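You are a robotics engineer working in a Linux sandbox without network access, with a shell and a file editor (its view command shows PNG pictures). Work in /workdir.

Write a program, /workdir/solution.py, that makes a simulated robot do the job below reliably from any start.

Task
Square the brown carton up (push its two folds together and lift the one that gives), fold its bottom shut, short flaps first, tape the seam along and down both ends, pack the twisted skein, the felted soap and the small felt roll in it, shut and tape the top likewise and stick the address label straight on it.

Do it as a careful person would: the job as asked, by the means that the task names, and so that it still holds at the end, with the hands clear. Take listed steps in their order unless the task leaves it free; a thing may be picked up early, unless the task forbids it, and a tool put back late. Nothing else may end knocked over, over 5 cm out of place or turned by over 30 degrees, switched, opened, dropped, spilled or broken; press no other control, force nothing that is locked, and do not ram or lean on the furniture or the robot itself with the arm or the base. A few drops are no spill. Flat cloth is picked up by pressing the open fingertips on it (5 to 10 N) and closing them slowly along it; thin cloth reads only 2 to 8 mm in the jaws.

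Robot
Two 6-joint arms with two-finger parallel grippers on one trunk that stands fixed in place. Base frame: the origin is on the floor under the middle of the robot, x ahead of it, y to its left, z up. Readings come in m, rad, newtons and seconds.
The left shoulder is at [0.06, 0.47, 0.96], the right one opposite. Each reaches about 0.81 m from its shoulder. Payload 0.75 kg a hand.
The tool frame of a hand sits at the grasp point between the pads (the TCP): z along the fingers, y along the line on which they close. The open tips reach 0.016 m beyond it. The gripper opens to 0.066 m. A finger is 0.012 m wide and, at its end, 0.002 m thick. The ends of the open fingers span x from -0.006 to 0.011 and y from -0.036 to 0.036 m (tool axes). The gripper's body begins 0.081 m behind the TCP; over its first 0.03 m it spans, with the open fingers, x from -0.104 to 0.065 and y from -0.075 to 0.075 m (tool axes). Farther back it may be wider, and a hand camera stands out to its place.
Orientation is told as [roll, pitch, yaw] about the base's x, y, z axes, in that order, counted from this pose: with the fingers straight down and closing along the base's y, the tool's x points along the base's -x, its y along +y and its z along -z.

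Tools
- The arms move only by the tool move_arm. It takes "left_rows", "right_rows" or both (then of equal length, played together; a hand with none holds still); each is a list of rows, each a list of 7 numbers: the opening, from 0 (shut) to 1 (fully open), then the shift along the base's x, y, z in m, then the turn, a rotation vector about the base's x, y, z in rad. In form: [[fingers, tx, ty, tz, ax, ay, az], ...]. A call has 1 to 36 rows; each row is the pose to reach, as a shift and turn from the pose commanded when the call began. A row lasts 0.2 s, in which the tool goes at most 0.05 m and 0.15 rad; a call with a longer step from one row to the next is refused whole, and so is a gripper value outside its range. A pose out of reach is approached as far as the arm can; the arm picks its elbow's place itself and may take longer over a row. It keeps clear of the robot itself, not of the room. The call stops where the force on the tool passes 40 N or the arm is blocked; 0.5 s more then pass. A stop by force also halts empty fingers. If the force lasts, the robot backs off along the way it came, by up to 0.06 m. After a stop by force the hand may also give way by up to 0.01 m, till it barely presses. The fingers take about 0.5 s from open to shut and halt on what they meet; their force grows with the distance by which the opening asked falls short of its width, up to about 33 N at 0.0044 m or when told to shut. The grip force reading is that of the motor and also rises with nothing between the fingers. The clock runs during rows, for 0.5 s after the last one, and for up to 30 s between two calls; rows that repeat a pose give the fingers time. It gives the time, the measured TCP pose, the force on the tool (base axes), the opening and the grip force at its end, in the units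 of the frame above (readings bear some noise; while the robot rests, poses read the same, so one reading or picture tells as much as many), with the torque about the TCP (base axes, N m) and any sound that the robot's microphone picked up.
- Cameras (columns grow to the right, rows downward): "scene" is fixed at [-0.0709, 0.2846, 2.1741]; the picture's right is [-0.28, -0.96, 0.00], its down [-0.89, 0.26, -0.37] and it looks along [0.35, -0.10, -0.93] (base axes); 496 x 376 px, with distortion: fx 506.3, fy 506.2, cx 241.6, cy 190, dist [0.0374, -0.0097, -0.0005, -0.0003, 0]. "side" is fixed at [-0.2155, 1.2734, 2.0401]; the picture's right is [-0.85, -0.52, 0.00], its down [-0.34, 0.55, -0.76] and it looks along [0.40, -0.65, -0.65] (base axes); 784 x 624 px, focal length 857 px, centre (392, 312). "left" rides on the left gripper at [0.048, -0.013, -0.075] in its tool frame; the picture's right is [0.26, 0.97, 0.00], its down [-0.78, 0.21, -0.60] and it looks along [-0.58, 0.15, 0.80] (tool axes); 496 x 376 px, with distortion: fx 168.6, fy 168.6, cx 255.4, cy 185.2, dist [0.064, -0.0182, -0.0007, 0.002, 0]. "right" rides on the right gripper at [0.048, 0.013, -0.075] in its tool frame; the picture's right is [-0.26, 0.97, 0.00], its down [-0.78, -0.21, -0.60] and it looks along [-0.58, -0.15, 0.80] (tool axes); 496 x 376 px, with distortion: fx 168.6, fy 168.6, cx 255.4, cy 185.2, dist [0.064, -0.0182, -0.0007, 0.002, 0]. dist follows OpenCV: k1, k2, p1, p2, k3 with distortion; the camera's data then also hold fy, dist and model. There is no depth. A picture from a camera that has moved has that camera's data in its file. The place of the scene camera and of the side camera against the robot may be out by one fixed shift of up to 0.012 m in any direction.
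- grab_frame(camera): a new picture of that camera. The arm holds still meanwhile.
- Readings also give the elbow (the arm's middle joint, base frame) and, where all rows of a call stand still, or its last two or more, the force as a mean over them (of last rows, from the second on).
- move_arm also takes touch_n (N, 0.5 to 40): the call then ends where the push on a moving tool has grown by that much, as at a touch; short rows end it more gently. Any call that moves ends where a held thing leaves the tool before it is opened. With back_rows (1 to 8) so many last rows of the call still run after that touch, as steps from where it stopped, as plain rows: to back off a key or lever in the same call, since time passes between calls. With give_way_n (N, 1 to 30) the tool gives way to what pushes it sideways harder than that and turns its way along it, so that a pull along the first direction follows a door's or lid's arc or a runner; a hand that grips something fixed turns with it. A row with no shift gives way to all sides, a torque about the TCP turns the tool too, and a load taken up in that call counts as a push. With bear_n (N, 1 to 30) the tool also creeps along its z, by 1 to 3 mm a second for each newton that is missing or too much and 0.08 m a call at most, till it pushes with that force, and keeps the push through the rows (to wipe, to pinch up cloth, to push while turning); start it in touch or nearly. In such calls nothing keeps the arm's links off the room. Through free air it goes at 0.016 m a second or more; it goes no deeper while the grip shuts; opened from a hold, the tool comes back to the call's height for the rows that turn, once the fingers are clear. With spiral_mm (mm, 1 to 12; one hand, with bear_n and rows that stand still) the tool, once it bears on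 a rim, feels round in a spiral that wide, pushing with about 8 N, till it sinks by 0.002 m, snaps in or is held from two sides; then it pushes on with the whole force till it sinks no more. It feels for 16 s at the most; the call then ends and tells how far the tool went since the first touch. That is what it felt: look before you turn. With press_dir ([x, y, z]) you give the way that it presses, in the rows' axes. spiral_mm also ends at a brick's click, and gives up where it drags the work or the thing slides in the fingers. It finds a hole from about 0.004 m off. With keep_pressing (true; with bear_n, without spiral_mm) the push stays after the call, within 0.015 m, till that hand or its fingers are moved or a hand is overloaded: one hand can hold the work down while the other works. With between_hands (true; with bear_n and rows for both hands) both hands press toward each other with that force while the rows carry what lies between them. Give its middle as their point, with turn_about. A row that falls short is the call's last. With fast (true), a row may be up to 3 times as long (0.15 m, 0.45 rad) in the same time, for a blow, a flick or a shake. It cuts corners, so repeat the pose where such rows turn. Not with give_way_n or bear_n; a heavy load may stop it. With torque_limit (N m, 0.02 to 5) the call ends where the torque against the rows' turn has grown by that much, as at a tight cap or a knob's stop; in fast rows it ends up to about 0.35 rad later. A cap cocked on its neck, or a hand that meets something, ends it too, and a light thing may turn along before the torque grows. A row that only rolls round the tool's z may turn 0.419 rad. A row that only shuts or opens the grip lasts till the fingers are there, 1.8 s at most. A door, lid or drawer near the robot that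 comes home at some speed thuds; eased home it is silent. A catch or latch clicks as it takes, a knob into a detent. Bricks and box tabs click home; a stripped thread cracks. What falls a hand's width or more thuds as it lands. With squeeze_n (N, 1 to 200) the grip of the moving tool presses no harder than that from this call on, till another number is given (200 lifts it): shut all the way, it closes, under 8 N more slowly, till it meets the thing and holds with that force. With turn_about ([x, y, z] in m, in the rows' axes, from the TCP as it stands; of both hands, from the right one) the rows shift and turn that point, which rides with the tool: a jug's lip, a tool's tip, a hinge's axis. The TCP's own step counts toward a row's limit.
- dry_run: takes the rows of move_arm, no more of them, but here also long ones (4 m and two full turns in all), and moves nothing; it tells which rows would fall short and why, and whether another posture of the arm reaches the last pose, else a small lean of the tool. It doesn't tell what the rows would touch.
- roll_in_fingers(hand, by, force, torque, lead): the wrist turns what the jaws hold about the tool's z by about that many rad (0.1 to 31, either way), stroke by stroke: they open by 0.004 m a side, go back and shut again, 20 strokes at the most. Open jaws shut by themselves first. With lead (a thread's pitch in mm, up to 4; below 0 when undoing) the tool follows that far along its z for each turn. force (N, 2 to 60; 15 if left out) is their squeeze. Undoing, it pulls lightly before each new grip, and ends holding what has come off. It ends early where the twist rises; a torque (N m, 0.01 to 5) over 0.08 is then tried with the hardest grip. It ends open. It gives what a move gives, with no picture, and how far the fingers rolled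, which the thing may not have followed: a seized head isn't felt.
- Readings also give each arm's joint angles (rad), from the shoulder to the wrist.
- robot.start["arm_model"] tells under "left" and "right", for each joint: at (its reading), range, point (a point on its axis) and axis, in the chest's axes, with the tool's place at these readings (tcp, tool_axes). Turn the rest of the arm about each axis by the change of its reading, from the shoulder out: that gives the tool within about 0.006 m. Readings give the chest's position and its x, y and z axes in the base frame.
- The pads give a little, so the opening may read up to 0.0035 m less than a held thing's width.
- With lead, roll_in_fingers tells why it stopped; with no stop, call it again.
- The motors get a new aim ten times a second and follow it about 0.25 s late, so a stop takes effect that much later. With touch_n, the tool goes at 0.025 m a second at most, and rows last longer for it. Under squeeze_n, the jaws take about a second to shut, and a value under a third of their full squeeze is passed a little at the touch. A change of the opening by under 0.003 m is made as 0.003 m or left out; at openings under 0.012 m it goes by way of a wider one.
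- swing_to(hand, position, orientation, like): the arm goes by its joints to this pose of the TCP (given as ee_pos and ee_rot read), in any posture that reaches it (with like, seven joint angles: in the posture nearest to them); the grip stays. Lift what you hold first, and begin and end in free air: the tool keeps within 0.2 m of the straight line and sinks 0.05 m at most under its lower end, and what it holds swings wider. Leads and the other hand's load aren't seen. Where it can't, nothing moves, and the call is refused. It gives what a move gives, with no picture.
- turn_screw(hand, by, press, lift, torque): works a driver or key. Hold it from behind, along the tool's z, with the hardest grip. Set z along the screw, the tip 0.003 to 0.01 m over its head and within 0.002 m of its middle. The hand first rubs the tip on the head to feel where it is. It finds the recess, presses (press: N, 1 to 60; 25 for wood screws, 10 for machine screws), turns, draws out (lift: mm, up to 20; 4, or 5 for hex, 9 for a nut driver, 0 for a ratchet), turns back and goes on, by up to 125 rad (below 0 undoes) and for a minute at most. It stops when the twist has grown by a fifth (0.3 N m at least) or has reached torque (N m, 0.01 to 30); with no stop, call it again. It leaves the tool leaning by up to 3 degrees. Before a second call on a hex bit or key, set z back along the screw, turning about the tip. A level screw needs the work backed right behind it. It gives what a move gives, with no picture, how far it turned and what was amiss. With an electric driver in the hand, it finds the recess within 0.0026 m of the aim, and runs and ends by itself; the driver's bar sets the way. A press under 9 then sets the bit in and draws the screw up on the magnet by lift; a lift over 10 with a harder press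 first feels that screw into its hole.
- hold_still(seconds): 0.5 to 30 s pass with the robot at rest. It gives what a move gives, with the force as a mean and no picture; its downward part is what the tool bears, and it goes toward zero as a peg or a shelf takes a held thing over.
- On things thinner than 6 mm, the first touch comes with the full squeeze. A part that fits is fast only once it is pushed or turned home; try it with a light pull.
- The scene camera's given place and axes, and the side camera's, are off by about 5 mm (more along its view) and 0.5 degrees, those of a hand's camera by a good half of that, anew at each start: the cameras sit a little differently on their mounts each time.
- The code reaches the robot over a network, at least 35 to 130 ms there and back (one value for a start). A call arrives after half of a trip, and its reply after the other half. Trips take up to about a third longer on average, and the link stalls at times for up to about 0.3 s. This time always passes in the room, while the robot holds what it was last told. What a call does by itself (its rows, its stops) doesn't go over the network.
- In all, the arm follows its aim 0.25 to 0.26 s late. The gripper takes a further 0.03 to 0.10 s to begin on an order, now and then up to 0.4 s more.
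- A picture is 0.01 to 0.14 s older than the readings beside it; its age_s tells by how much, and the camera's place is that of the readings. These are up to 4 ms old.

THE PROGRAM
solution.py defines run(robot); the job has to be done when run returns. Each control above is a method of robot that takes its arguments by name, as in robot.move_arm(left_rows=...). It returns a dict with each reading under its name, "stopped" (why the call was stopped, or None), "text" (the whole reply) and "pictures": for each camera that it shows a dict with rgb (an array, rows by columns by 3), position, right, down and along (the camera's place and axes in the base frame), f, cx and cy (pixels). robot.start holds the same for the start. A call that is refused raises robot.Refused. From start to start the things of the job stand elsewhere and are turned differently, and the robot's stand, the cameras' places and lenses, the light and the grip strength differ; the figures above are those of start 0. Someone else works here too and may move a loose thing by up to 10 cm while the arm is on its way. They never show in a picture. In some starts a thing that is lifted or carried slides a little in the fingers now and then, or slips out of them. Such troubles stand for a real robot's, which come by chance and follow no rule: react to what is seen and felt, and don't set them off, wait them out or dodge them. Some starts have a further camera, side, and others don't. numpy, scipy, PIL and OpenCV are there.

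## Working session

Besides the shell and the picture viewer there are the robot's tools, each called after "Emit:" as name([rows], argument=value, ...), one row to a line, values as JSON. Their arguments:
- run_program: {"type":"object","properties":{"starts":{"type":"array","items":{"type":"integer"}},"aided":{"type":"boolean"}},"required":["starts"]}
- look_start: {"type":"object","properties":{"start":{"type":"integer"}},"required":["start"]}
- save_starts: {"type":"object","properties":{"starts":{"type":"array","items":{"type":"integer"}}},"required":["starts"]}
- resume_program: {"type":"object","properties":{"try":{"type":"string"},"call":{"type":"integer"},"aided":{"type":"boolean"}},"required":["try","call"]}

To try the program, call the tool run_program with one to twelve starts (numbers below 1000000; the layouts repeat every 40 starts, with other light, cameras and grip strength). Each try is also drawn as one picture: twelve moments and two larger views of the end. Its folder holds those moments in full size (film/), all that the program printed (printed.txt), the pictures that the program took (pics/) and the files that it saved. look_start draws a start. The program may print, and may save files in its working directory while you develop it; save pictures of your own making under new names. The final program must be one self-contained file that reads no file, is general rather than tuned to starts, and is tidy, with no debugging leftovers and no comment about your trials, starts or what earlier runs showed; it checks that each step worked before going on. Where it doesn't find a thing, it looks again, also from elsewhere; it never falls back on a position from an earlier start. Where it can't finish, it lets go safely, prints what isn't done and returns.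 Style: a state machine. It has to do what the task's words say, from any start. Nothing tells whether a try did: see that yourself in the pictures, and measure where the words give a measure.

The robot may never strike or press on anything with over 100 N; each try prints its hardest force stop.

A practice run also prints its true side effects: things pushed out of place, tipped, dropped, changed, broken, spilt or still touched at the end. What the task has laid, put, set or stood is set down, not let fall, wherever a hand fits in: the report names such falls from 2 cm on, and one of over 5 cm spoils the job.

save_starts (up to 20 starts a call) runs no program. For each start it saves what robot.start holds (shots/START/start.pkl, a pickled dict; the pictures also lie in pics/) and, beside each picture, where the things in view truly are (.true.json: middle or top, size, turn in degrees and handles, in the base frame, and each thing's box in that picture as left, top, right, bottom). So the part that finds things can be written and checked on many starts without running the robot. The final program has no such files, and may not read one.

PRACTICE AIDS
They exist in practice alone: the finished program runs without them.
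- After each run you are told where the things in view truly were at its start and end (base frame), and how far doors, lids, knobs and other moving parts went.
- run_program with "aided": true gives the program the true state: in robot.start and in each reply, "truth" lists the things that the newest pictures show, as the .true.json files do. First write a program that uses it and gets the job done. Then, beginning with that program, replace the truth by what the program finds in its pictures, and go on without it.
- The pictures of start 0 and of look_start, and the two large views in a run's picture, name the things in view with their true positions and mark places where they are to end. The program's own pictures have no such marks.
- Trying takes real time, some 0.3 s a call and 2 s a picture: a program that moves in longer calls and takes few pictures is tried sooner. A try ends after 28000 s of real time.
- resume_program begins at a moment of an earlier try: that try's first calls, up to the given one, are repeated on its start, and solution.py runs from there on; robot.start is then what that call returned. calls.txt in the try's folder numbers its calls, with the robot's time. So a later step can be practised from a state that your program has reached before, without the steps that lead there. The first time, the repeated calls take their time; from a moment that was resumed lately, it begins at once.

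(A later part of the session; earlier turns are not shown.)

```bash
cd /workdir && head -c 29000 dev/src/c_job.py
```

```text
# ---------------------------------------------------------------- the job

TRIES = 12
# Angles of flaps from upright, inward. A short flap only passes between long flaps that are ajar.
AJAR, HALF_SHUT, SHUT = -6.0, 25.0, 80.0
GUN_WEIGHT = 3.5 * Z
# The way of the gun's roller, in stretches of points: toward the far end, up from the top, pitch of the gun, push
# toward the far end and push down.
UP_THE_WALL = [[(0.15, 0.05, -85), (0.15, -0.058, -85)],
               [(0.125, -0.062, -85), (0.119, -0.062, -85, -7)],
               [(0.119, -0.03, -92, -7), (0.119, -0.01, -100, -7)]]
ONTO_THE_TOP = [[(0.119, 0.004, -108, -7), (0.115, 0.016, -114, -4), (0.095, 0.014, -116, 0, 2.5)],
                [(0.067, 0.012, -116, 0, 7.5)],
                [(0.03, 0.012, -110, 0, 7.5)]]
ALONG_THE_TOP = [[(0.0, 0.012, -110, 0, 7.5), (-0.03, 0.012, -115, 0, 7.5)],
                 [(-0.06, 0.012, -125, 0, 7.5), (-0.08, 0.012, -135, 0, 7.5)],
                 [(-0.105, 0.012, -146, 0, 7.5), (-0.134, 0.006, -148, 0, 2.5), (-0.132, -0.003, -148)]]
DOWN_THE_WALL = [[(-0.122, -0.003, -148), (-0.119, -0.002, -148, 6), (-0.119, -0.022, -148, 6)],
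                 [(-0.119, -0.046, -148, 6)]]
# The things to pack and where each is laid: from the carton's middle toward its far end and to the left, and the height
# from which it is lowered by feel. They keep to the near end, so that the far flap has room to be creased.
ITEMS = {"skein": (-0.025, -0.034, 0.043), "soap": (-0.025, 0.029, 0.05), "roll": (-0.033, -0.007, 0.057)}
SIZES = {"skein": (0.15, 0.038, 0.037), "roll": (0.13, 0.037, 0.038), "soap": (0.082, 0.054, 0.032)}
# Where the left hand looks from at first (x, y, z, heading, tilt, roll); the right hand mirrors it.
SURVEY = [(0.30, 0.42, 1.02, 0, 15, 0), (0.33, 0.45, 0.98, -50, 30, 0), (0.34, 0.33, 1.0, -60, 45, 50),
          (0.33, 0.22, 0.98, -30, 20, 90), (0.28, 0.18, 1.0, -20, 35, 0), (0.32, 0.17, 0.96, -50, 40, -60),
          (0.30, 0.20, 1.0, 20, 35, -40), (0.33, 0.30, 0.97, 40, 25, 0), (0.27, 0.33, 1.03, -15, 45, 0),
          (0.2, 0.27, 1.04, -10, 20, 0)]


def apart(a, b):
    """How far two places (x, y, yaw) differ, with a turn counted 0.1 m from its middle."""
    return norm(np.subtract(a[:2], b[:2])) + 0.1 * abs(math.radians(wrap(a[2] - b[2], 180)))


def footprint(name, place):
    """The blocks that a thing fills."""
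    parts = {"gun": [((0.04, 0.0085), (0.104, 0.104, 0.058)), ((-0.09, -0.018), (0.13, 0.024, 0.046)), ((0.12, -0.035), (0.07, 0.06, 0.054))],
             "label": [((0.026, 0), (0.13, 0.12, 0.075))]}.get(name) or [((0, 0), SIZES[name])]
    return [block(level(place) + rot(Z, place[2]) @ vec(*middle, size[2] / 2), place[2], size) for middle, size in parts]


def lying(place, opening):
    """The carton that lies on a long wall at a place, with the short walls raised by an angle."""
    return Carton("lying", *(place + 0.072 * cos(opening) * heading(place[2])), opening - 90)


class Job:
    """A state machine: each state does one step, checks it and names the next state."""

    def __init__(self, robot):
        self.hands = Hands(robot)
        self.L, self.R, self.eyes = self.hands.L, self.hands.R, Eyes(self.hands)
        self.go, self.solid = self.hands.go, self.hands.solid
        self.places, self.homes, self.flat, self.opening, self.carton, self.front = {}, {}, None, 0, None, 0.2
        self.visits, self.packed, self.taped, self.labelled = collections.Counter(), set(), set(), False
        self.maybe, self.seat, self.label_grip = [], None, None

    def step(self, state):
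        """Run one state and name the next."""
        self.visits[state] += 1
        if self.visits[state] > TRIES:
            return "give_up"
        try:
            return getattr(self, state)()
        except (Trouble, self.hands.robot.Refused) as trouble:
            print(f"{state}: {trouble}")
            return "done" if state == "give_up" else "recover"

    def next_step(self):
        """The step that the squared carton, as it was last seen, is ready for."""
        pose, (far, left, _, right) = self.carton.pose, self.carton.flaps
        if pose in ("lying", "on end"):
            return "stand_up" if pose == "lying" else "set_upright"
        if pose in self.taped:
            return "tip_over" if pose == "bottom up" else "press_label" if self.label_on_top() is not None else "take_label"
        if self.to_pack:
            return "pick" if max(left, right) < -25 else "spread"
        if min(left, right) > HALF_SHUT:
            return "check_tape" if min(left, right) > 72 else "fold_left"
        if not -14 < left < 3:
            return "spread" if left > 0 else "gather"
        return "fold_near" if far > SHUT - 4 * min(self.visits["fold_far"], 4) or right > HALF_SHUT else "fold_far"

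    @property
    def to_pack(self):
        return [name for name in ITEMS if name not in self.packed and self.carton.pose == "upright"]

    # ------------------------------------------------------------ mishaps

    def put_back(self, arm):
        """Set the thing in this hand down where it was taken."""
        name, way = arm.holds, [pose[:2] for pose in arm.way_back]
        if name == "gun":
            way = [(p - axes @ (self.seat[0] + self.seat[1] @ HANDLE), axes) for p, axes in way]
        self.hands.enter(arm, [(0.0,)], lambda: way)
        self.go({arm: [way[1], (way[2][0] + 0.002 * Z, None, None, 0.3 * GUN_WEIGHT * (name == "gun"))]}, step=0.009)
        self.hands.jaws([arm], 1, NONE)
        self.note(name, self.homes.pop(name))
        self.go({arm: way[0]})

    def free_hands(self):
        """Set down what the hands hold, but for the label, and back them off. What has slipped out is sought below."""
        for arm in (self.R, self.L):
            if arm.holds in self.homes and arm.width < 0.012:
                self.places[arm.holds], arm.holds = level(arm.p, self.places[arm.holds][2]), None
            if arm.holds == "carton":
                self.hands.lower(arm, 0.06 * (arm.width > 0.001))
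            if arm.holds in (None, "carton"):
                self.let_go(arm)
            back = 0.08 * level(arm.shoulder - arm.p, 0) + np.clip(1.1 - arm.p[2], 0.0, 0.12) * Z
            self.go({arm: (arm.aim[0] + back, None, None, NONE)}, step=0.015)
            self.hands.settle(arm, within=0.006)
            if arm.holds in self.homes:
                self.put_back(arm)

    def recover(self):
        self.free_hands()
        return "survey" if not self.carton else "inspect_lying" if self.carton.pose == "lying" and not self.maybe else "inspect"

    def give_up(self):
        steps = {"square the carton up": self.opening > 72, "shut and tape its bottom": "bottom up" in self.taped,
                 **{f"pack the {name}": name in self.packed for name in ITEMS},
                 "shut and tape its top": "upright" in self.taped, "stick the label on straight": self.labelled}
        print("Not done:", ", ".join(step for step, done in steps.items() if not done))
        self.free_hands()
        return "done"

    # ------------------------------------------------------------ looking

    def lookout(self, arm, target, bearing=105, rise=42, away=0.27):
        """A pose from which the hand's camera has a target clear of the fingers."""
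        toward = bearing * arm.side
        return target + away * (cos(rise) * heading(toward) + sin(rise) * Z), lean(toward + 180, 78 - rise), 1, NONE

    def note(self, name, place):
        self.places[name], self.solid[name] = place, footprint(name, place)

    def locate(self, name, arm):
        """Find a thing anew: from where the hand is, else from other sides. Tells whether it lay as it was thought to."""
        old, views = self.places[name], [self.eyes.look(arm), self.eyes.look()]
        for bearing in (None, 130, 175, 90):
            if bearing:
                self.hands.travel({arm: self.lookout(arm, level(old), -bearing, 55, 0.3)})
                views = views[-2:] + [self.eyes.look(arm), self.eyes.look()]
            place, score = spot(name, views, old, 0.25 if bearing else 0.13)
            if score > 0.45:
                self.note(name, place)
                return not bearing and apart(old, place) < 0.015
        raise Trouble(f"the {name} is not to be seen")

    def reach_for(self, arm, name, options, way_for):
        """Travel to the start of the best way to a thing and make sure that it still lies there; gives that way."""
        for _ in range(4):
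            chosen = self.hands.enter(arm, options, way_for, [name])
            if self.locate(name, arm):
                break
        return way_for(*chosen)

    def taken(self, arm, name, way):
        """Note that a hand has taken a thing by this way; one that had slipped out keeps its first place to return to."""
        arm.holds, self.solid[name] = name, []
        if name not in self.homes:
            self.homes[name], arm.way_back = self.places[name], way

    def watch(self, *arms, flaps=()):
        """Find the carton anew, and the angles of these flaps; these arms are free to go and look."""
        for bearing, span, least in ((105, 0.13, 0.72), (135, 0.13, 0.68), (80, 0.24, 0.64)):
            if arms:
                self.hands.travel({arm: self.lookout(arm, self.carton.middle + 0.03 * Z, bearing, 51, 0.29) for arm in arms})
            numbers, share, carton = find_carton([self.carton] + self.maybe, self.eyes.look_all(), flaps, span)
            if share > least:
                carton.numbers = numbers
                self.carton, self.solid["carton"], self.maybe = carton, carton.blocks(), []
                return
        raise Trouble("the carton does not show as it should")

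    def confirm(self):
        """Make sure that nobody has moved the carton while a hand was on its way."""
        numbers, share, carton = find_carton([self.carton], self.eyes.look_all(), (), 0.13)
        if share > 0.68 and apart(numbers, carton.numbers) > 0.015:
            carton.numbers = numbers
            raise Trouble("the carton has been moved")

    def inspect(self):
        """Look at the squared carton with the free hands, and name the step that it is ready for."""
        loose = self.carton.pose in {"bottom up", "upright"} - self.taped
        self.watch(*(arm for arm in (self.L, self.R) if not arm.holds), flaps=FLAPS * loose)
        return self.next_step()

    def watch_lying(self, wide=0.132):
        """Find the lying carton anew, flat or opened by some angle; tells whether it shows."""
        views = self.eyes.look_all()

        def find(place, angle, span):
            if angle < 5:
                return *find_flat(views, place, span, min(40, 8 + 230 * span)), 0
            numbers, share = lying(place, angle).fit(views, span)
            return numbers[:3] + 0.072 * sin(numbers[3]) * heading(numbers[2]), share, 90 + numbers[3]

        others = sorted((a for a in (0, 12, 26, 42, 58, 74, 88) if abs(a - self.opening) > 5), key=lambda a: abs(a - self.opening))
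        for angle, span in [(self.opening, 0.024), (self.opening, wide)] + [(a, wide) for a in others]:
            place, share, angle = find(self.flat, angle, span)
            if share > 0.6:
                place, share, angle = find(place, angle, 0.006)
            if share > 0.72:
                self.flat, self.opening, self.carton = place, angle, lying(place, angle)
                self.solid["carton"] = self.carton.blocks() if angle else []
                return True
        return False

    def lies_still(self):
        place, opening = self.flat, self.opening
        return self.watch_lying() and apart(place, self.flat) < 0.008 and abs(opening - self.opening) < 6

    def inspect_lying(self):
        """Look at the lying carton with both hands, and name the step that it is ready for."""
        middle = level(self.flat, TABLE + 0.07 * sin(self.opening)) + 0.07 * cos(self.opening) * heading(self.flat[2])
        for bearing, away, wide in ((125, 0.27, 0.132), (100, 0.33, 0.25)):
            self.hands.travel({arm: self.lookout(arm, middle, bearing, away=away) for arm in (self.L, self.R)})
            if self.watch_lying(wide):
                return "make_room" if self.opening < 14 else "flatten" if self.opening < 72 else "stand_up"
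        raise Trouble("the lying carton is not to be seen")

    def survey(self):
        """Look round with both hands, calibrate on what is seen and find the things."""
        self.solid["back"], views = [between((0.5, -1, 0), (1, 1, 1.04))], []
        for x, y, z, toward, tilt, roll in SURVEY:
            self.hands.travel({arm: (vec(x, y * arm.side, z), lean(toward * arm.side, tilt, roll * arm.side), 1)
                               for arm in (self.L, self.R)})
            views += [self.eyes.look(self.L), self.eyes.look(self.R)]
        views.append(self.eyes.look())
        self.flat, share = self.eyes.calibrate(views)
        if share < 0.55:
            return "survey"
        self.front = table_front(views)
        self.solid["back"] = [between((self.front + 0.35, -0.02, 0), (1, 0.7, 1.04)), between((self.front + 0.49, -1, 0), (1, 1, 1.1))]
        for name in PARTS:
            side = 1 if name in ITEMS else -1
            place, score = spot(name, [v for v in views if not v.arm or v.arm.side == side], (self.front + 0.2, 0.36 * side), 0.3)
            if score < 0.4:
                return "survey"
            self.note(name, place)
        self.carton = lying(self.flat, 0)
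        return "make_room"

    # ------------------------------------------------------------ squaring the carton

    def berth(self, yaw, wish, nearest=0.36, high=0.18):
        """A place for the standing carton at the table's front, as near to the y wished for as other things allow."""
        x = max(nearest, self.front + 0.03 + 0.05 * abs(cos(yaw)) + 0.025 * abs(sin(yaw)))
        rim = np.array([rot(Z, yaw) @ vec(a, b, 0.03) for a in np.linspace(-0.105, 0.105, 5) for b in (-0.07, 0, 0.07)])
        things = [b for name in ITEMS for b in self.solid.get(name, [])]
        hand = self.R.balls(*self.to_handle(25, 0)[-1], 1)

        def cost(y):
            balls = np.column_stack([rim + vec(x, y, TABLE), np.full(len(rim), 0.045)])
            walls = block((x, y, TABLE), yaw, (LONG + 0.03, SHORT + 0.03, 2 * high))
            return abs(y - wish) + 8 * overlap(balls, self.solid["gun"]) + 5 * overlap(balls, things) + 8 * overlap(hand, [walls])

        return vec(x, min(np.arange(-0.08, 0.12, 0.005), key=cost), yaw)

    def taping_berth(self):
        """With the seam across the right arm, the gun reaches both of its ends."""
        return self.berth(ramp(self.front, 0.29, 0.37, -26, -33), ramp(self.front, 0.29, 0.37, 0.015, -0.01),
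                          0.385 if self.carton.pose == "upright" else 0.36)

    def crowding(self, place, fingers=True):
        """How much the flat carton, and the fingers at its folds, would run into other things at this place."""
        spots = [(x, y, 0.012) for x in (-0.097, -0.04, 0.18, 0.237) for y in np.linspace(-0.113, 0.113, 7)]
        spots += [(-0.128, y, 0.022) for y in (-0.02, 0.02)] * fingers + [(0.272, y, 0.024) for y in (-0.01, 0.01)] * fingers
        balls = np.array([(*(level(place, TABLE + 0.019) + rot(Z, place[2]) @ vec(x, y, 0)), radius) for x, y, radius in spots])
        return overlap(balls, self.solid["gun"]) + 0.5 * overlap(balls, [b for name in ITEMS for b in self.solid[name]])

    def make_room(self):
        """Slide the flat carton to where both hands get at its folds."""
        def cost(place):
            fold = level(place) + 0.26 * heading(place[2])
            return (10 * self.crowding(place) + 3 * max(0.0, abs(place[0] - x - 0.01) - 0.02) + max(0.0, abs(place[1] - 0.12) - 0.04)
                    + 4 * max(0.0, norm(fold - level(self.R.shoulder)) - 0.58) + 0.004 * max(0.0, abs(place[2] + 86) - 8)
                    + 0.3 * apart(place, self.flat) + 5 * self.crowding((place + self.flat) / 2, False))

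        x, start = max(0.37, self.front + 0.07), self.flat
        goal = min((vec(x + dx, start[1] + dy, yaw) for dx in (-0.015, 0, 0.02, 0.04)
                    for dy in np.arange(-0.1, 0.061, 0.01) for yaw in range(-102, -69, 6)), key=cost)
        if cost(start) < cost(goal) + 0.07 * self.visits["make_room"]:
            return "square"

        def drag(along, toward, tilt):
            R, places = lean(toward, tilt), [start + (goal - start) * k for k in (0, 0.5, 1)]
            way = [tip_at(level(p, TABLE + 0.007) + along * heading(p[2]), rot(Z, p[2] - start[2]) @ R, 1,
                          4 * units(level(p - start, 0)) - 6 * Z) for p in places]
            return [(way[0][0] + 0.06 * Z, R, 1, NONE)] + way + [(way[-1][0] + 0.1 * Z, way[-1][1], 1, NONE)]

        options = {arm: [(5 * abs(along - 0.07) + 0.02 * tilt, along, azimuth(level(start) + along * heading(start[2]) - arm.shoulder), tilt)
                         for along in (-0.03, 0.02, 0.07, 0.12, 0.17) for tilt in (0, 6, 12)] for arm in (self.L, self.R)}
        arm = min(options, key=lambda arm: self.hands.choose(arm, options[arm], drag)[2])
        way = drag(*self.hands.enter(arm, options[arm], drag))
        if self.lies_still():
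            self.go({arm: way[1:-1]}, step=0.01)
            self.go({arm: (arm.p + 0.08 * Z, None, None, NONE)})
            self.flat = goal
        return "inspect_lying"

    def square(self):
        """Push the two folds together, lift the right one, and bend the walls well over so that they spring back square."""
        L, R, yaw = self.L, self.R, self.flat[2]
        e, shift = heading(yaw), np.clip(self.flat[1] - 0.05, 0.05, 0.12)
        left, right = level(self.flat) - 0.128 * e, level(self.flat) + 0.268 * e

        def both(up, inward=0.0, force=0.0):
            return {L: tip_at(left + inward * e + up * Z, lean(yaw, 4), 0.6, force * e),
                    R: tip_at(right - inward * e + up * Z, lean(yaw + 180, 14), 0, -force * e)}

        def lifted(angles, effort=1.0):
            ways = {L: [], R: []}
            for angle in angles:
                slide, force = ramp(angle, 30, 90, 0, 1), effort * np.interp(angle, [0, 10, 30, 60, 90], [17, 15, 10, 7, 6])
                arc = SHORT * ((cos(angle) - 1) * e + sin(angle) * Z)
                ways[L].append(tip_at(left + slide * (shift * e + 0.008 * Z), lean(yaw, ramp(angle, 14, 85, 4, 52)), None, force * e))
                ways[R].append(tip_at(right + slide * (shift * e - 0.025 * Z) + arc, lean(yaw + 180, ramp(angle, 40, 90, 14, 0)), None, -force * e))
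            return ways

        def over(angle, force):
            return tip_at(top + 0.125 * (cos(angle) * e + (sin(angle) - 1) * Z),
                          lean(yaw + 160, ramp(angle, 100, 140, 0, 25), -20), None, force * (-4 * e - 10 * Z))

        self.hands.travel({arm: (p, axes, 1) for arm, (p, axes, *_) in both(0.09).items()})
        if not self.lies_still():
            return "inspect_lying"
        self.go(both(0.015), step=0.02, free=True)
        self.hands.settle(L, R, within=0.003)
        self.go(both(-0.006), step=0.005)
        left[2], right[2] = L.tip[2] + 0.0028, R.tip[2] + 0.003
        self.go(both(0.0), step=0.005)
        self.hands.creep(both(0.0, 0.018), 4)
        self.go(both(0.0, 0.02, 2), step=0.005)
        left, right = L.tip, R.tip
        self.go(lifted([0]), step=0.005)
        span = norm(L.tip - R.tip)
        self.go(lifted([2, 4, 6, 8, 10, 14, 18, 22, 26, 30]), step=0.006)
        if not 0.004 < span - norm(L.tip - R.tip) < 0.03:
            self.go(lifted([20, 10, 4], 0.4), step=0.01)
            self.go({arm: [(arm.p + k * 0.02 * e + 0.005 * Z, None, None, NONE), (arm.p + k * 0.04 * e + 0.09 * Z,)]
                     for arm, k in ((L, -1), (R, 1))})
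            return "inspect_lying"
        self.go(lifted(range(40, 91, 10)), step=0.01)
        self.flat, self.opening, top = self.flat + shift * e, 84, R.tip - 0.004 * Z
        self.go({R: tip_at(top, R.aim[1], None, -5 * e - 10 * Z)}, step=0.005)
        self.go({L: [tip_at(L.tip + 0.05 * Z - 0.03 * e, L.aim[1], None, NONE), tip_at(left + 0.19 * Z - 0.1 * e, lean(yaw, 13))]})
        self.go({R: [over(angle, ramp(angle, 90, 120, 1, 0.3)) for angle in range(95, 151, 5)]}, step=0.01)
        self.go({R: [over(angle, 0) for angle in range(150, 99, -10)] + [(top + 0.06 * Z,), (top + 0.1 * Z + 0.02 * e,)]}, step=0.02)
        self.solid["carton"] = lying(self.flat, self.opening).blocks()
        return "inspect_lying"

    def flatten(self):
        """Press a carton that is only ajar flat again, to begin anew."""
        e, axes = heading(self.flat[2]), lean(self.flat[2] + 180, 10)
        way = [tip_at(level(self.flat, TABLE + 0.004) + (0.05 + SHORT * cos(angle)) * e + SHORT * sin(angle) * Z, axes, 1, -5 * Z)
               for angle in np.linspace(self.opening, 0, 8)]
        self.hands.travel({self.R: (way[0][0] + 0.04 * Z, axes, 1)})
        self.go({self.R: way + [(way[-1][0] + 0.1 * Z, axes, 1, NONE)]}, step=0.015)
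        self.opening = 8
        return "inspect_lying"

    # ------------------------------------------------------------ holding the carton by a flap

    def pinch_pose(self, flap, angle, along, tilt, roll, radius=0.05):
        """The pose with a flap between the fingers; they lean by tilt in its plane."""
        _, run, inward, up = self.carton.crease(flap)
        axes = np.column_stack([run, np.cross(up, run), up]) @ lean(0, tilt, roll)
        return self.carton.on_flap(flap, angle, radius) + along * run, rot(np.cross(up, inward), angle) @ axes

    def pinch(self, arm, flap, options, onward=lambda p, R, *more: []):
        """Take hold of a flap. Options: dislike, along, tilt, roll and what more the way onward needs. Gives that way."""
        def way(along, tilt, roll, *more):
            p, R = self.pinch_pose(flap, self.carton.flaps[flap], along, tilt, roll)
            off = self.pinch_pose(flap, self.carton.flaps[flap], along, tilt, roll, 0.11)[0]
            poses = [(off - 0.02 * R[:, 2], R, 1, NONE), (p, R)] + onward(p, R, *more)
            return poses + [self.withdrawn(*poses[-1])]

        chosen = self.hands.enter(arm, options, way)
        poses = way(*chosen)
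        self.confirm()
        self.go({arm: poses[1]}, step=0.015)
        self.hands.jaws([arm], 0)
        if not 0.001 < arm.width < 0.009:
            raise Trouble("no flap is between the fingers")
        arm.holds = "carton"
        return poses[2:-1], *chosen[3:]

    @staticmethod
    def withdrawn(p, R):
        return p - 0.035 * R[:, 2] + 0.025 * Z, R

    def let_go(self, *arms):
        self.hands.jaws(arms, 1, NONE)
        self.go({arm: self.withdrawn(*arm.aim) for arm in arms})

    def swing(self, p, R, after, heights, sense=1):
        """The way of a hand that holds the carton while this turns into another pose; heights are those of its middle."""
        start, axis = self.carton, sense * rotvec(after.attitude @ self.carton.attitude.T)
        way = []
        for k, height in zip(np.linspace(0, 1, len(heights)), heights):
            Q = rot(Z, start.yaw + k * (after.yaw - start.yaw)) @ turn(k * axis) @ rot(Z, -start.yaw)
            way.append((level(start.middle + k * (after.middle - start.middle), TABLE + height) + Q @ (p - start.middle), Q @ R))
        return way

    def expect(self, after):
        """The carton is about to be moved; till it is seen again, it may also be as it was."""
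        self.carton, self.solid["carton"], self.maybe = after, after.blocks(), [self.carton]

    def set_down(self, arm, way, after):
        self.expect(after)
        self.go({arm: way[:-1]}, step=0.025)
        self.go({arm: (*way[-1], None, -2 * Z)}, step=0.01)

    def carry(self, arm, place):
        """Slide the carton, which this hand holds, to a place."""
        after = Carton(self.carton.pose, *place)
        after.numbers[3:] = self.carton.numbers[3:]
        lift = self.carton.lift
        self.set_down(arm, self.swing(*arm.aim, after, (lift + 0.004, lift + 0.01, lift + 0.01, lift + 0.01, lift + 0.008, lift)), after)

    def stand_up(self):
        """Take a short bottom flap and stand the carton on its other end."""
        goals = {yaw: Carton("bottom up", *self.berth(yaw, 0.03), self.carton.numbers[3]) for yaw in (-85, -70, -55)}

        def onward(p, R, yaw):
            return self.swing(p, R, goals[yaw], (0.074, 0.13, 0.17, 0.18, 0.185, 0.175, 0.16, 0.1215))

        options = [(0.01 * abs(tilt - 45) + 0.01 * abs(yaw + 85) + 5 * abs(along + 0.015), along, tilt, roll, yaw)
                   for along in (-0.015, -0.04) for tilt in (30, 45, 55) for roll in (0, 180) for yaw in goals]
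        way, yaw = self.pinch(self.L, NEAR, options, onward)
        self.set_down(self.L, way, goals[yaw])
        self.let_go(self.L)
        return self.inspect()

    # ------------------------------------------------------------ shutting an end

    def hold(self, arm, along, place):
        """Take the right long flap toward one end, raise it upright, slide the carton to a place, and press it down."""
        carton, after = self.carton, Carton(self.carton.pose, *place)

        def onward(p, axes, *grasp):
            raised = [self.pinch_pose(RIGHT, angle, *grasp) for angle in np.linspace(carton.flaps[RIGHT], AJAR, 4)]
            return raised + self.swing(*raised[-1], after, [after.lift] * 3)

        grasps = [(along, -np.sign(along) * tilt, roll) for tilt in (0, 10, 20, 30, 42) for roll in (0, 180)]
        way, *_ = self.pinch(arm, RIGHT, [(0.02 * abs(abs(grasp[1]) - 20), *grasp, *grasp) for grasp in grasps], onward)
        self.go({arm: [(*pose, None, -2 * Z) for pose in way[:4]]}, step=0.012)
        carton.flaps[RIGHT] = AJAR
        if apart(after.numbers, carton.numbers) > 0.025:
            self.carry(arm, place)
        self.go({arm: (None, None, None, -4 * Z)})
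        self.watch(self.hands.other(arm))

    def fold_far(self):
        """Crease the far flap so that it stays down; with the right wall held, the push also brings the walls square."""
        L, R = self.L, self.R
        self.hold(L, 0.055, self.berth(-80, 0.02))
        carton = self.carton
        seam, left = heading(carton.yaw), heading(carton.yaw + 90)
        corner = level(carton.crease(RIGHT)[0], carton.crease(FAR)[0][2]) + 0.107 * seam
        outside = np.dot(carton.on_flap(FAR, min(0.0, carton.flaps[FAR]), 0.05) - corner, seam) + 0.035
        lever = np.clip(-0.0065 * carton.numbers[3], 0.04, 0.1)

        def fold(tilt):
            path = ((-outside - 0.01, lever, 0.11), (-outside, lever, 0.05), (0, lever, 0.05), (0.024, lever, 0.044),
                    (0.042, lever, 0.026), (0.046, lever, 0), (0.046, lever, -0.006), (0.042, 0.1, -0.008), (0.042, 0.1, -0.028))
            return [tip_at(corner + (0.036 - inside) * seam + across * left + z * Z, lean(carton.yaw + 90, tilt), 1)
                    for inside, across, z in path]

        way = fold(*self.hands.enter(R, [(0.02 * tilt, tilt) for tilt in (6, 12, 18, 26)], fold, ["carton"]))
        self.go({R: way[1]}, free=True)
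        self.go({R: way[2:]}, step=0.01)
        self.go({R: [(R.aim[0] + 0.002 * seam, None, grip) for grip in (0.8, 0.6, 0.4, 0.2)]})
        self.hands.jaws([R], 0)
        self.hands.jaws([R], 1)
        self.go({R: (R.aim[0] + 0.13 * Z - 0.02 * left,)}, step=0.02)
        carton.numbers[:4], carton.flaps[FAR] = (*(corner - 0.107 * seam + 0.072 * left)[:2], carton.yaw, 0), 92
        self.let_go(L)
        return self.inspect()

    def push_near(self, angles, aside, axes, grip, force):
        """The way of the left fingertips on the near flap, so far to the left of its middle."""
        seam, left = heading(self.carton.yaw), heading(self.carton.yaw + 90)
        arc = [tip_at(self.carton.on_flap(NEAR, angle, 0.05, 0.003) + aside * left, axes, grip, force * (cos(angle) * seam - sin(angle) * Z))
               for angle in angles]
        return [(arc[0][0] - 0.06 * seam + 0.02 * Z, axes, grip, NONE), (arc[0][0] - 0.025 * seam, axes)] + arc

    def fold_near(self):
        """Crease the near flap beside the hand that holds the carton; then one finger keeps it down and the other backs the left wall."""
        L, R = self.L, self.R
        if self.carton.flaps[RIGHT] <= HALF_SHUT:
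            self.hold(R, -0.035, self.taping_berth())
        carton, seam, left = self.carton, heading(self.carton.yaw), heading(self.carton.yaw + 90)
        angles = np.linspace(min(0.0, carton.flaps[NEAR]), 106, 9)

        def crease(aside, tilt):
            return self.push_near(angles, aside, lean(carton.yaw, tilt), 0, 4)

        if carton.flaps[NEAR] < 50 and R.holds:
            options = [(10 * (aside + 0.035) + 0.02 * abs(tilt - 40), aside, tilt) for aside in (-0.035, -0.02, -0.005) for tilt in (32, 40, 46)]
            way = crease(*self.hands.enter(L, options, crease, ["carton"]))
            self.go({L: way[1]}, free=True)
            self.go({L: way[2:]
```

```bash
cd /workdir && tail -c +28900 dev/src/c_job.py | head -c 29500
```

```text
ons, crease, ["carton"]))
            self.go({L: way[1]}, free=True)
            self.go({L: way[2:], R: [(None, None, None, -4 * cos(angle) * seam - 4 * Z) for angle in angles]}, step=0.01)
            self.go({L: [(way[-1][0] + 0.055 * Z - 0.03 * seam, None, None, NONE), way[0]]}, step=0.02)
        axes = lean(carton.yaw, 35)
        way = self.push_near(np.linspace(25, 102, 7), 0.077, axes, 1, 2.5)
        self.hands.travel({L: (way[0][0] - 0.02 * seam, axes, 1)})
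        self.go({L: (way[1][0] - 0.02 * seam,)}, free=True)
        self.go({L: way[2:] + [(way[-1][0] - 0.033 * (1 - grip) * left, None, grip) for grip in (0.85, 0.7, 0.55, 0.44)]}, step=0.01)
        carton.flaps[NEAR] = 100
        self.let_go(R)
        self.watch(R, flaps=[NEAR])
        if carton.flaps[NEAR] < 60 or norm(L.tip - carton.on_flap(NEAR, 100, 0.05) - 0.0585 * left) > 0.02:
            raise Trouble("the near flap has not gone down")
        return "fold_right"

    def fold_right(self):
        """Fold the right long flap over the short ones, pushing against the left hand."""
        L, R, carton = self.L, self.R, self.carton
        inward, angles = carton.crease(RIGHT)[2], np.linspace(min(0.0, carton.flaps[RIGHT]), 90, 10)

        def push(skew, tilt, roll):
            axes = lean(azimuth(inward) + skew, tilt, roll)
            shift = -0.038 * heading(carton.yaw) - 0.034 * axes[:, 1] * np.sign(axes[2, 1])
            arc = [tip_at(carton.on_flap(RIGHT, angle, ramp(angle, 45, 90, 0.056, 0.045), 0.004) + shift, axes, 1,
                          5 * cos(angle) * inward - np.interp(angle, [0, 45, 90], [2, 5, 12]) * Z) for angle in angles]
            return [(arc[0][0] - 0.05 * inward + 0.02 * Z, axes, 1), (arc[0][0] - 0.03 * inward, axes)] + arc

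        options = [(0.02 * abs(skew) + 0.02 * abs(tilt - 45), skew, tilt, roll) for skew in (0, 12, 24) for tilt in (35, 45, 55) for roll in (90, -90)]
        way = push(*self.hands.enter(R, options, push))
        self.go({R: way[1]}, free=True)
        self.go({R: way[2:], L: [(None, None, None, -4.5 * cos(angle) * inward - 2.5 * Z) for angle in angles]}, step=0.012)
        carton.flaps[RIGHT] = 90
        self.watch(flaps=[RIGHT])
        if carton.flaps[RIGHT] < SHUT - 5:
            raise Trouble("the right flap has not gone down")
        return "fold_left"

    def fold_left(self):
        """Fold the left long flap, and hold both long flaps down with the left hand."""
        L, R, carton = self.L, self.R, self.carton
        inward, axes = carton.crease(LEFT)[2], lean(carton.yaw, 35)

        def straddle(angle):
            grip = ramp(angle, 60, 90, 1, 0.8)
            point = carton.on_flap(LEFT, angle, ramp(angle, 0, 90, 0.055, 0.048), 0.0025) - 0.07 * heading(carton.yaw)
            return tip_at(point + 0.033 * grip * inward, axes, grip,
                          ramp(angle, 0, 20, 0, 6) * cos(angle) * inward - np.interp(angle, [0, 60, 90], [0, 6, 16]) * Z)

        way = [straddle(angle) for angle in (0, 10, 20, 30, 45, 55, 65, 75, 85, 90) if angle > min(carton.flaps[LEFT], 90) - 15]
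        if carton.flaps[LEFT] > HALF_SHUT:
            self.hands.travel({L: (way[0][0] + 0.04 * Z, axes, 1)})
        else:
            self.go({L: [(L.aim[0] + 0.025 * Z - 0.004 * inward, None, None, NONE), (L.aim[0] + 0.05 * Z - 0.006 * inward, axes, 1)]}, step=0.015)
        self.go({L: way}, step=0.01)
        self.go({R: [(R.p + 0.03 * Z, None, None, NONE), (R.p + 0.08 * Z + 0.06 * inward,)]})
        carton.flaps[:] = 90
        self.watch(R, flaps=[LEFT, RIGHT])
        if np.mean(carton.flaps[[LEFT, RIGHT]]) < SHUT - 5:
            raise Trouble("the long flaps have not gone down")
        return "take_gun"

    # ------------------------------------------------------------ taping

    def to_handle(self, tilt, skew):
        """The way down to the tape gun's handle."""
        place = self.places["gun"]
        p, axes = level(place, TABLE + 0.029) + rot(Z, place[2]) @ HANDLE, lean(place[2] + skew, tilt, 180)
        return [(p + 0.13 * Z, axes), (p + 0.04 * Z, axes), (p, axes)]

    def seat_cost(self, seat):
        return self.R.rate(self.taping(seat))[0]

    def take_gun(self):
        R = self.R
        options = [(self.seat_cost(gun_seat(tilt)) + 0.04 * abs(skew), tilt, skew) for tilt in range(20, 41, 5) for skew in (-6, -3, 0, 3, 6)]
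        way = self.reach_for(R, "gun", options, self.to_handle)
        self.go({R: (*way[1], 1)}, free=True)
        self.go({R: way[2]}, step=0.012)
        self.hands.jaws([R], 0)
        if not 0.018 < R.width < 0.026:
            self.let_go(R)
            return "take_gun"
        self.taken(R, "gun", way)
        self.go({R: (*way[0], None, GUN_WEIGHT)}, step=0.015)
        return "right_gun"

    def right_gun(self):
        """A gun that has sagged in the fingers shortens the reach: it is set right against the carton's side."""
        R, right = self.R, heading(self.carton.yaw - 90)
        best = min(map(gun_seat, range(20, 46, 5)), key=self.seat_cost)

        def way(x, pitch):
            poses = [(self.gun_pose(seat, x, z, pitch), off) for seat, z, off in
                     ((self.seat, 0.04, 0.14), (self.seat, -0.025, 0.125), (self.seat, -0.025, 0.103), (best, -0.025, 0.1), (best, -0.02, 0.125), (best, 0.05, 0.125))]
            return [(p + off * right, *more) for (p, *more), off in poses]

        options = [(3 * abs(x - 0.04), x, pitch) for x in (0.0, 0.04, 0.08) for pitch in (-70, -90, -110, -130)]
        self.seat_gun()
        chosen = self.hands.enter(R, options, way)
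        for _ in range(3):
            self.seat_gun()
            if self.seat_cost(self.seat) < self.seat_cost(best) + 0.7 or self.seat[1][2, 0] < best[1][2, 0] + 0.07:
                break
            self.go({R: way(*chosen)}, step=0.012, swing=0.06)
        return "tape"

    def seat_gun(self):
        """Look how the gun sits in the right hand."""
        (origin, axes), share = find_held_gun(self.eyes.look(self.R), self.R.p, self.R.R)
        if share < 0.55:
            raise Trouble("the tape gun is not in the hand")
        self.seat = origin, axes
        self.R.load = np.array([(*(origin + axes @ part), radius) for part, radius in
                                ((HUB, 0.058), (ROLLER - 0.02 * X, 0.035), (HANDLE - 0.09 * X, 0.018))])

    @property
    def roller(self):
        return self.seat[0] + self.seat[1] @ ROLLER

    def gun_pose(self, seat, x, z, pitch, forward=0.0, down=0.0):
        seam = heading(self.carton.yaw)
        nose, side = sin(pitch) * Z - cos(pitch) * seam, np.cross(seam, Z)
        axes = np.column_stack([nose, np.cross(side, nose), side]) @ seat[1].T
        return self.carton.top + x * seam + z * Z - axes @ (seat[0] + seat[1] @ ROLLER), axes, None, GUN_WEIGHT + forward * seam - down * Z

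    def taping(self, seat):
        return [self.gun_pose(seat, *point) for point in sum(UP_THE_WALL + ONTO_THE_TOP + ALONG_THE_TOP + DOWN_THE_WALL, [])]

    def roll_tape(self, stretches):
        """Gives the number of rips heard: the tape rips every few centimetres while it unrolls."""
        self.hands.heard = ""
        for stretch in stretches:
            self.seat_gun()
            self.go({self.R: [self.gun_pose(self.seat, *point) for point in stretch]}, step=0.007)
            self.R.steer(heading(self.carton.yaw + 90), self.roller)
        return self.hands.heard.count("rip")

    def steady(self):
        """Press the shut carton down with the left hand, beside the seam."""
        inward = self.carton.crease(LEFT)[2]

        def press(roll):
            point, axes = self.carton.top - 0.047 * inward + 0.015 * heading(self.carton.yaw), lean(azimuth(inward), 45, roll)
            return [tip_at(point + 0.05 * Z - 0.02 * inward, axes, 0, NONE), tip_at(point + 0.012 * Z, axes), tip_at(point, axes, 0, -12 * Z)]

        way = press(*self.hands.enter(self.L, [(0.0, roll) for roll in (90, -90)], press))
        self.go({self.L: way[1]}, free=True)
        self.go({self.L: way[2]}, step=0.006)

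    def tape(self):
        """Roll tape up the far wall, along the seam and down the near wall, and tear it off over the blade.

        The left hand holds the flaps down till the tape does, and then steps aside.
        """
        L, R, left = self.L, self.R, heading(self.carton.yaw + 90)
        self.hands.enter(R, [(0.0,)], lambda: self.taping(self.seat), ["carton", "hand"])
        laid = self.roll_tape(UP_THE_WALL + ONTO_THE_TOP) >= 1
        if laid and L.grip:
            self.go({L: [(L.p + 0.04 * Z, None, None, NONE), (L.p + 0.05 * Z + 0.1 * left,)]}, step=0.02)
            self.steady()
        laid = laid and self.roll_tape(ALONG_THE_TOP) >= 4 and self.roll_tape(DOWN_THE_WALL) >= 1
        x, _, z = (R.p + R.R @ self.roller - self.carton.top) @ rot(Z, self.carton.yaw)
        pitch = ramp(x, -0.12, 0.12, -130, -95)
        self.go({R: [self.gun_pose(self.seat, 1.3 * x, z + up, pitch) for up in (0.015, 0.15)]}, step=0.02)
        if not laid or "snap" not in self.hands.heard:
            return "right_gun"
        self.go({L: [(L.p + 0.03 * Z, None, None, NONE), (L.p + 0.06 * Z + 0.08 * left, None, 1)]}, step=0.02)
        return "put_gun"

    def put_gun(self):
        self.seat_gun()
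        self.put_back(self.R)
        return "check_tape"

    def check_tape(self):
        """Look at the seam and at both end walls; where tape is missing, another strip is laid."""
        carton = self.carton
        self.watch(self.L, self.R, flaps=[LEFT, RIGHT])
        self.hands.travel({arm: self.lookout(arm, carton.top - 0.04 * Z, bearing, 33, 0.26) for arm, bearing in ((self.L, 125), (self.R, 62))})
        shown = carton.tape_shown(self.eyes.look_all())
        if (shown[np.isfinite(shown)] < 0.22).any():
            return "fold_left"
        self.taped.add(carton.pose)
        self.visits.clear()
        carton.flaps[:] = 90
        return self.next_step()

    # ------------------------------------------------------------ turning the carton over

    def tip_over(self):
        """Take the carton between both hands and turn it onto its far end."""
        carton, after = self.carton, Carton("on end", *self.berth(0, 0.05))

        def turned(arm, spin, slant):
            inward = heading(carton.yaw - 90 * arm.side)
            axes = rot(heading(carton.yaw + 90), -spin) @ lean(azimuth(inward), 90 - slant)
            p = tip_at(carton.middle - 0.05 * heading(carton.yaw) - 0.0735 * inward + 0.009 * Z, axes)[0]
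            poses = self.swing(p, axes, after, (0.138, 0.162, 0.176, 0.179, 0.171, 0.153, 0.125), -1)
            pushes = [10 * heading(yaw - 90 * arm.side) for yaw in np.linspace(carton.yaw, after.yaw, len(poses))]
            end, last, out = poses[-1][0] - 0.019 * Z, poses[-1][1], -unit(pushes[-1])
            return ([(p - 0.05 * inward + 0.05 * Z, axes, 0.7, NONE), (p - 0.025 * inward, axes), (p - 0.003 * inward, axes), (p, axes, 0.7, pushes[0])]
                    + [(*pose, None, push) for pose, push in zip(poses, pushes)]
                    + [(end, last), (end, last, None, NONE), (end + 0.03 * out, last), (end + 0.05 * out + 0.07 * Z, last)])

        ways, options = {}, [(0.03 * abs(slant - 7), spin, slant) for spin in (30, 45, 65, 85) for slant in (3, 7, 12)]
        for arm in (self.L, self.R):
            ways[arm] = turned(arm, *self.hands.enter(arm, options, lambda *chosen: turned(arm, *chosen), ["carton", "hand"]))
        self.confirm()
        self.go({arm: way[1] for arm, way in ways.items()}, free=True)
        self.expect(after)
        for part, step in ((slice(2, 4), 0.01), (slice(4, -4), 0.02), (slice(-4, -1), 0.008), (slice(-1, None), 0.03)):
            self.go({arm: way[part] for arm, way in ways.items()}, step=step)
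        return self.inspect()

    def set_upright(self):
        """Take the left flap and stand the carton on its taped bottom."""
        goals = {yaw: Carton("upright", *self.berth(yaw, ramp(self.front, 0.28, 0.38, 0.04, 0.09))) for yaw in (-20, -10, 0, 10)}

        def onward(p, R, yaw):
            return self.swing(p, R, goals[yaw], (0.109, 0.135, 0.145, 0.142, 0.13, 0.112, 0.088, 0.052))

        options = [(0.01 * abs(tilt - 40) + 0.01 * abs(yaw + 20), 0.015, -tilt, roll, yaw)
                   for tilt in (20, 30, 40) for roll in (0, 180) for yaw in goals]
        way, yaw = self.pinch(self.L, LEFT, options, onward)
        self.set_down(self.L, way, goals[yaw])
        self.let_go(self.L)
        return self.inspect()

    # ------------------------------------------------------------ packing

    def both_sides(self, way_for):
        """Lead each hand along its way for the long flap on its side, both at once, so that their pushes cancel."""
        ways, options = {}, [(0.01 * abs(tilt - 15), tilt, roll) for tilt in (5, 15, 25, 35, 45) for roll in (0, 180)]
        for arm, flap in ((self.L, LEFT), (self.R, RIGHT)):
            ways[arm] = way_for(flap, *self.hands.enter(arm, options, lambda *chosen: way_for(flap, *chosen), ["carton", "hand"]))
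        self.confirm()
        self.go({arm: way[1] for arm, way in ways.items()}, free=True)
        self.go({arm: way[2:-1] for arm, way in ways.items()}, step=0.01)
        self.go({arm: way[-1] for arm, way in ways.items()})

    def spread(self):
        """Bend both long flaps outward, so that a hand fits between them, or else a short flap."""
        carton, limit = self.carton, -80 if self.to_pack else -20

        def bend(flap, tilt, roll):
            inward = carton.crease(flap)[2]
            axes = rot(np.cross(inward, Z), 20) @ lean(carton.yaw, tilt, roll)
            finger = 0.033 * axes[:, 1] * np.sign(axes[:, 1] @ inward)
            arc = [tip_at(carton.on_flap(flap, angle, 0.046, -0.002) - finger, axes, 1, 6 * (sin(angle) * Z - cos(angle) * inward))
                   for angle in np.linspace(carton.flaps[flap], limit, 7)]
            return ([(arc[0][0] + 0.02 * inward + z * Z, axes, 1, NONE) for z in (0.07, 0)] + arc
                    + [(arc[-1][0] + 0.09 * Z, axes, 1, NONE)])

        self.both_sides(bend)
        carton.flaps[[LEFT, RIGHT]] = limit / 2
        return self.inspect()

    def look_inside(self):
        """Note which things lie in the carton."""
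        carton = self.carton
        self.hands.travel({self.L: tip_at(carton.middle + 0.15 * Z - 0.01 * heading(carton.yaw), lean(carton.yaw - 10, 14, 180), 1)})
        view = self.eyes.look(self.L)
        floor = level(carton.middle, TABLE + 0.035) + np.array([rot(Z, carton.yaw) @ vec(x, y, 0) for x in np.linspace(-0.1, 0.1, 41)
                                                                for y in np.linspace(-0.065, 0.065, 27)])
        self.packed |= {name for name in ITEMS if (view.shows(PARTS[name][0][0], floor) > 0).sum() > 15}

    def pick(self):
        """Take up the next thing that is not in the carton."""
        self.look_inside()
        if not self.to_pack:
            return self.inspect()
        L, name = self.L, self.to_pack[0]
        width = SIZES[name][1]

        def take(turned, tilt):
            place, grip = self.places[name], min(1.0, (width + 0.022) / JAWS)
            return [tip_at(level(place, TABLE + z), lean(place[2] + turned, tilt), grip, NONE) for z in (0.11, 0.05, 0.007)]

        way = self.reach_for(L, name, [(0.03 * abs(tilt - 4), turned, tilt) for turned in (0, 180) for tilt in (-8, 4, 14)], take)
        self.go({L: way[1]}, free=True)
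        self.hands.settle(L, within=0.002)
        self.go({L: way[2]}, step=0.01)
        self.hands.jaws([L], 0)
        if not width - 0.014 < L.width < width + 0.005:
            self.hands.jaws([L], 1)
            self.go({L: way[0]})
            return "pick"
        self.taken(L, name, way)
        L.load = np.array([(k * (SIZES[name][0] / 2 - 0.015), 0, 0.004, 0.028) for k in (-1, 0, 1)])
        self.go({L: (way[0][0] + 0.07 * Z,)}, step=0.015)
        return "stow"

    def stow(self):
        """Lay the thing into the carton: two go side by side, the third in the groove between them."""
        L, carton, name = self.L, self.carton, self.L.holds
        along, aside, high = ITEMS[name]
        bed, seam = level(carton.middle) + rot(Z, carton.yaw) @ vec(along, aside, 0), heading(carton.yaw)
        shaft = [tip_at(bed + k * (0.007 + along) * -seam + z * Z, rot(seam, 410 * aside * slant) @ lean(carton.yaw, tilt))
                 for k, z, slant, tilt in ((1, 0.215, 0, 22), (1, 0.14, 0, 14), (1, 0.09, 1, 10), (0, high + 0.01, 1, 2), (0, high, 1, 2))]
        self.hands.travel({L: shaft[0]})
        self.confirm()
        self.go({L: shaft[1:3]}, step=0.02, free=True)
        self.go({L: shaft[3:]}, step=0.012)
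        self.hands.lower(L, high - 0.015)
        self.hands.jaws([L], min(1.0, (SIZES[name][1] + 0.009) / JAWS))
        self.go({L: [(L.aim[0] + 0.035 * Z,)] + shaft[2::-1]}, step=0.015)
        return "pick"

    def gather(self):
        """Bend both long flaps in, so that they spring back upright."""
        carton = self.carton

        def bend(flap, tilt, roll):
            inward = carton.crease(flap)[2]
            axes = rot(np.cross(inward, Z), 24) @ lean(carton.yaw, tilt, roll)
            arc = [tip_at(carton.on_flap(flap, angle, 0.048, 0.004) + min(0.0, 0.03 * sin(angle)) * inward, axes, 0, 4 * inward)
                   for angle in np.linspace(carton.flaps[flap], -8 - 0.55 * carton.flaps[flap], 7)]
            return ([(arc[0][0] - 0.015 * inward + z * Z, axes, 0, NONE) for z in (0.07, 0)] + arc
                    + [(arc[-1][0] - 0.05 * inward, axes, 0, NONE), (arc[-1][0] - 0.06 * inward + 0.07 * Z, axes)])

        self.both_sides(bend)
        carton.flaps[[LEFT, RIGHT]] = AJAR
        return self.inspect()

    # ------------------------------------------------------------ labelling

    def laying(self, toward, axes):
        """The way that sets the hanging end of the label on the carton and lowers the rest after it."""
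        end = self.carton.top + 0.052 * heading(toward) - 0.024 * heading(self.carton.yaw + 90)
        return [tip_at(end - 0.092 * cos(angle) * heading(toward) + (0.095 * sin(angle) + up) * Z, rot(Z, toward) @ axes)
                for angle, up in ((45, 0.035), (45, 0), (30, 0), (15, 0), (4, 0))]

    def label_on_top(self):
        """The place of the label on the carton, if it lies there."""
        views = [self.eyes.look(arm) for arm in (self.L, self.R) if not arm.holds] + [self.eyes.look()]
        place, score = spot("label", views, self.carton.top, 0.06, self.carton.top[2] - PARTS["label"][0][1])
        return place if score > 0.5 and not self.R.holds else None

    def take_label(self):
        """Pinch the label's free edge and peel it off the dispenser."""
        R = self.R
        if R.holds:
            return "stick_label"

        def peel(skew, roll, turned):
            place, axes = self.places["label"], lean(0, 55, roll) @ rot(Y, skew)
            edge, back = level(place, TABLE + 0.081) - 0.044 * heading(place[2]), -rot(Z, place[2]) @ unit(level(axes[:, 2], 0) + 0.3 * X)
            way = [tip_at(edge + far * back + up * Z, rot(Z, place[2]) @ axes) for far, up in ((0.06, 0.05), (0.04, 0), (0, 0), (0.01, 0.09))]
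            return way + self.laying(self.carton.yaw + turned, axes)

        options = [(0.0003 * skew ** 2, skew, roll, turned) for skew in range(-60, 61, 15) for roll in (90, -90) for turned in (0, 180)]
        way = self.reach_for(R, "label", options, peel)
        self.go({R: (*way[1][:2], 0.7)}, free=True)
        self.hands.settle(R)
        self.go({R: way[2]}, step=0.008)
        self.hands.settle(R, within=0.002)
        self.hands.jaws([R], 0)
        R.holds, R.load, self.label_grip = "label", np.array([(0, 0, 0.075, 0.05)]), rot(Z, -self.places["label"][2]) @ R.R
        self.go({R: way[3]}, step=0.008)
        return "stick_label"

    def dab(self, point, tilt, roll):
        """The way of the left fingertips down onto a point of the carton's top and up again."""
        return [tip_at(point + z * Z, lean(self.carton.yaw - 90, tilt, roll), 0.6, push * Z) for z, push in ((0.025, 0), (0, -6), (0.025, 0))]

    def reach_top(self, point):
        options = [(0.02 * tilt, tilt, roll) for tilt in (15, 25, 35, 45) for roll in (0, 180)]
        return self.hands.enter(self.L, options, lambda *pose: self.dab(point, *pose))

    def stick_label(self):
        """Lay the label along the seam, and hold it down while the right fingers slide off it."""
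        L, R, carton = self.L, self.R, self.carton
        toward, = self.hands.enter(R, [(0.0, carton.yaw + turned) for turned in (0, 180)], lambda toward: self.laying(toward, self.label_grip))
        ahead, left = heading(toward), heading(carton.yaw + 90)
        self.hands.settle(R)
        self.confirm()
        self.go({R: self.laying(toward, self.label_grip)[1:]}, step=0.006)
        point = carton.top + 0.022 * ahead - 0.014 * left
        way = self.dab(point, *self.reach_top(point))
        self.go({L: way[1]}, step=0.005)
        self.hands.jaws([R], 0.15)
        self.go({R: (R.aim[0] - 0.04 * ahead,)}, step=0.004)
        self.go({R: (R.aim[0] - 0.02 * ahead - 0.08 * left + 0.05 * Z,), L: way[2]})
        return self.inspect()

    def press_label(self):
        """Press the label on all over, and see that it lies straight."""
        L, place = self.L, self.label_on_top()
        if place is not None:
            points = [level(place, self.carton.top[2]) + rot(Z, place[2]) @ vec(x, y, 0)
                      for x, y in ((-0.025, 0.02), (-0.025, -0.02), (0.025, -0.02), (0.025, 0.02))]
            pose = self.reach_top(points[0])
            self.go({L: [step for point in points for step in self.dab(point, *pose)]}, step=0.008)
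        self.watch(L, self.R)
        place = self.label_on_top()
        if place is None:
            return "take_label"
        self.labelled = abs(wrap(place[2] - self.carton.yaw, 180)) < 8
        return "done" if self.labelled else "give_up"
```

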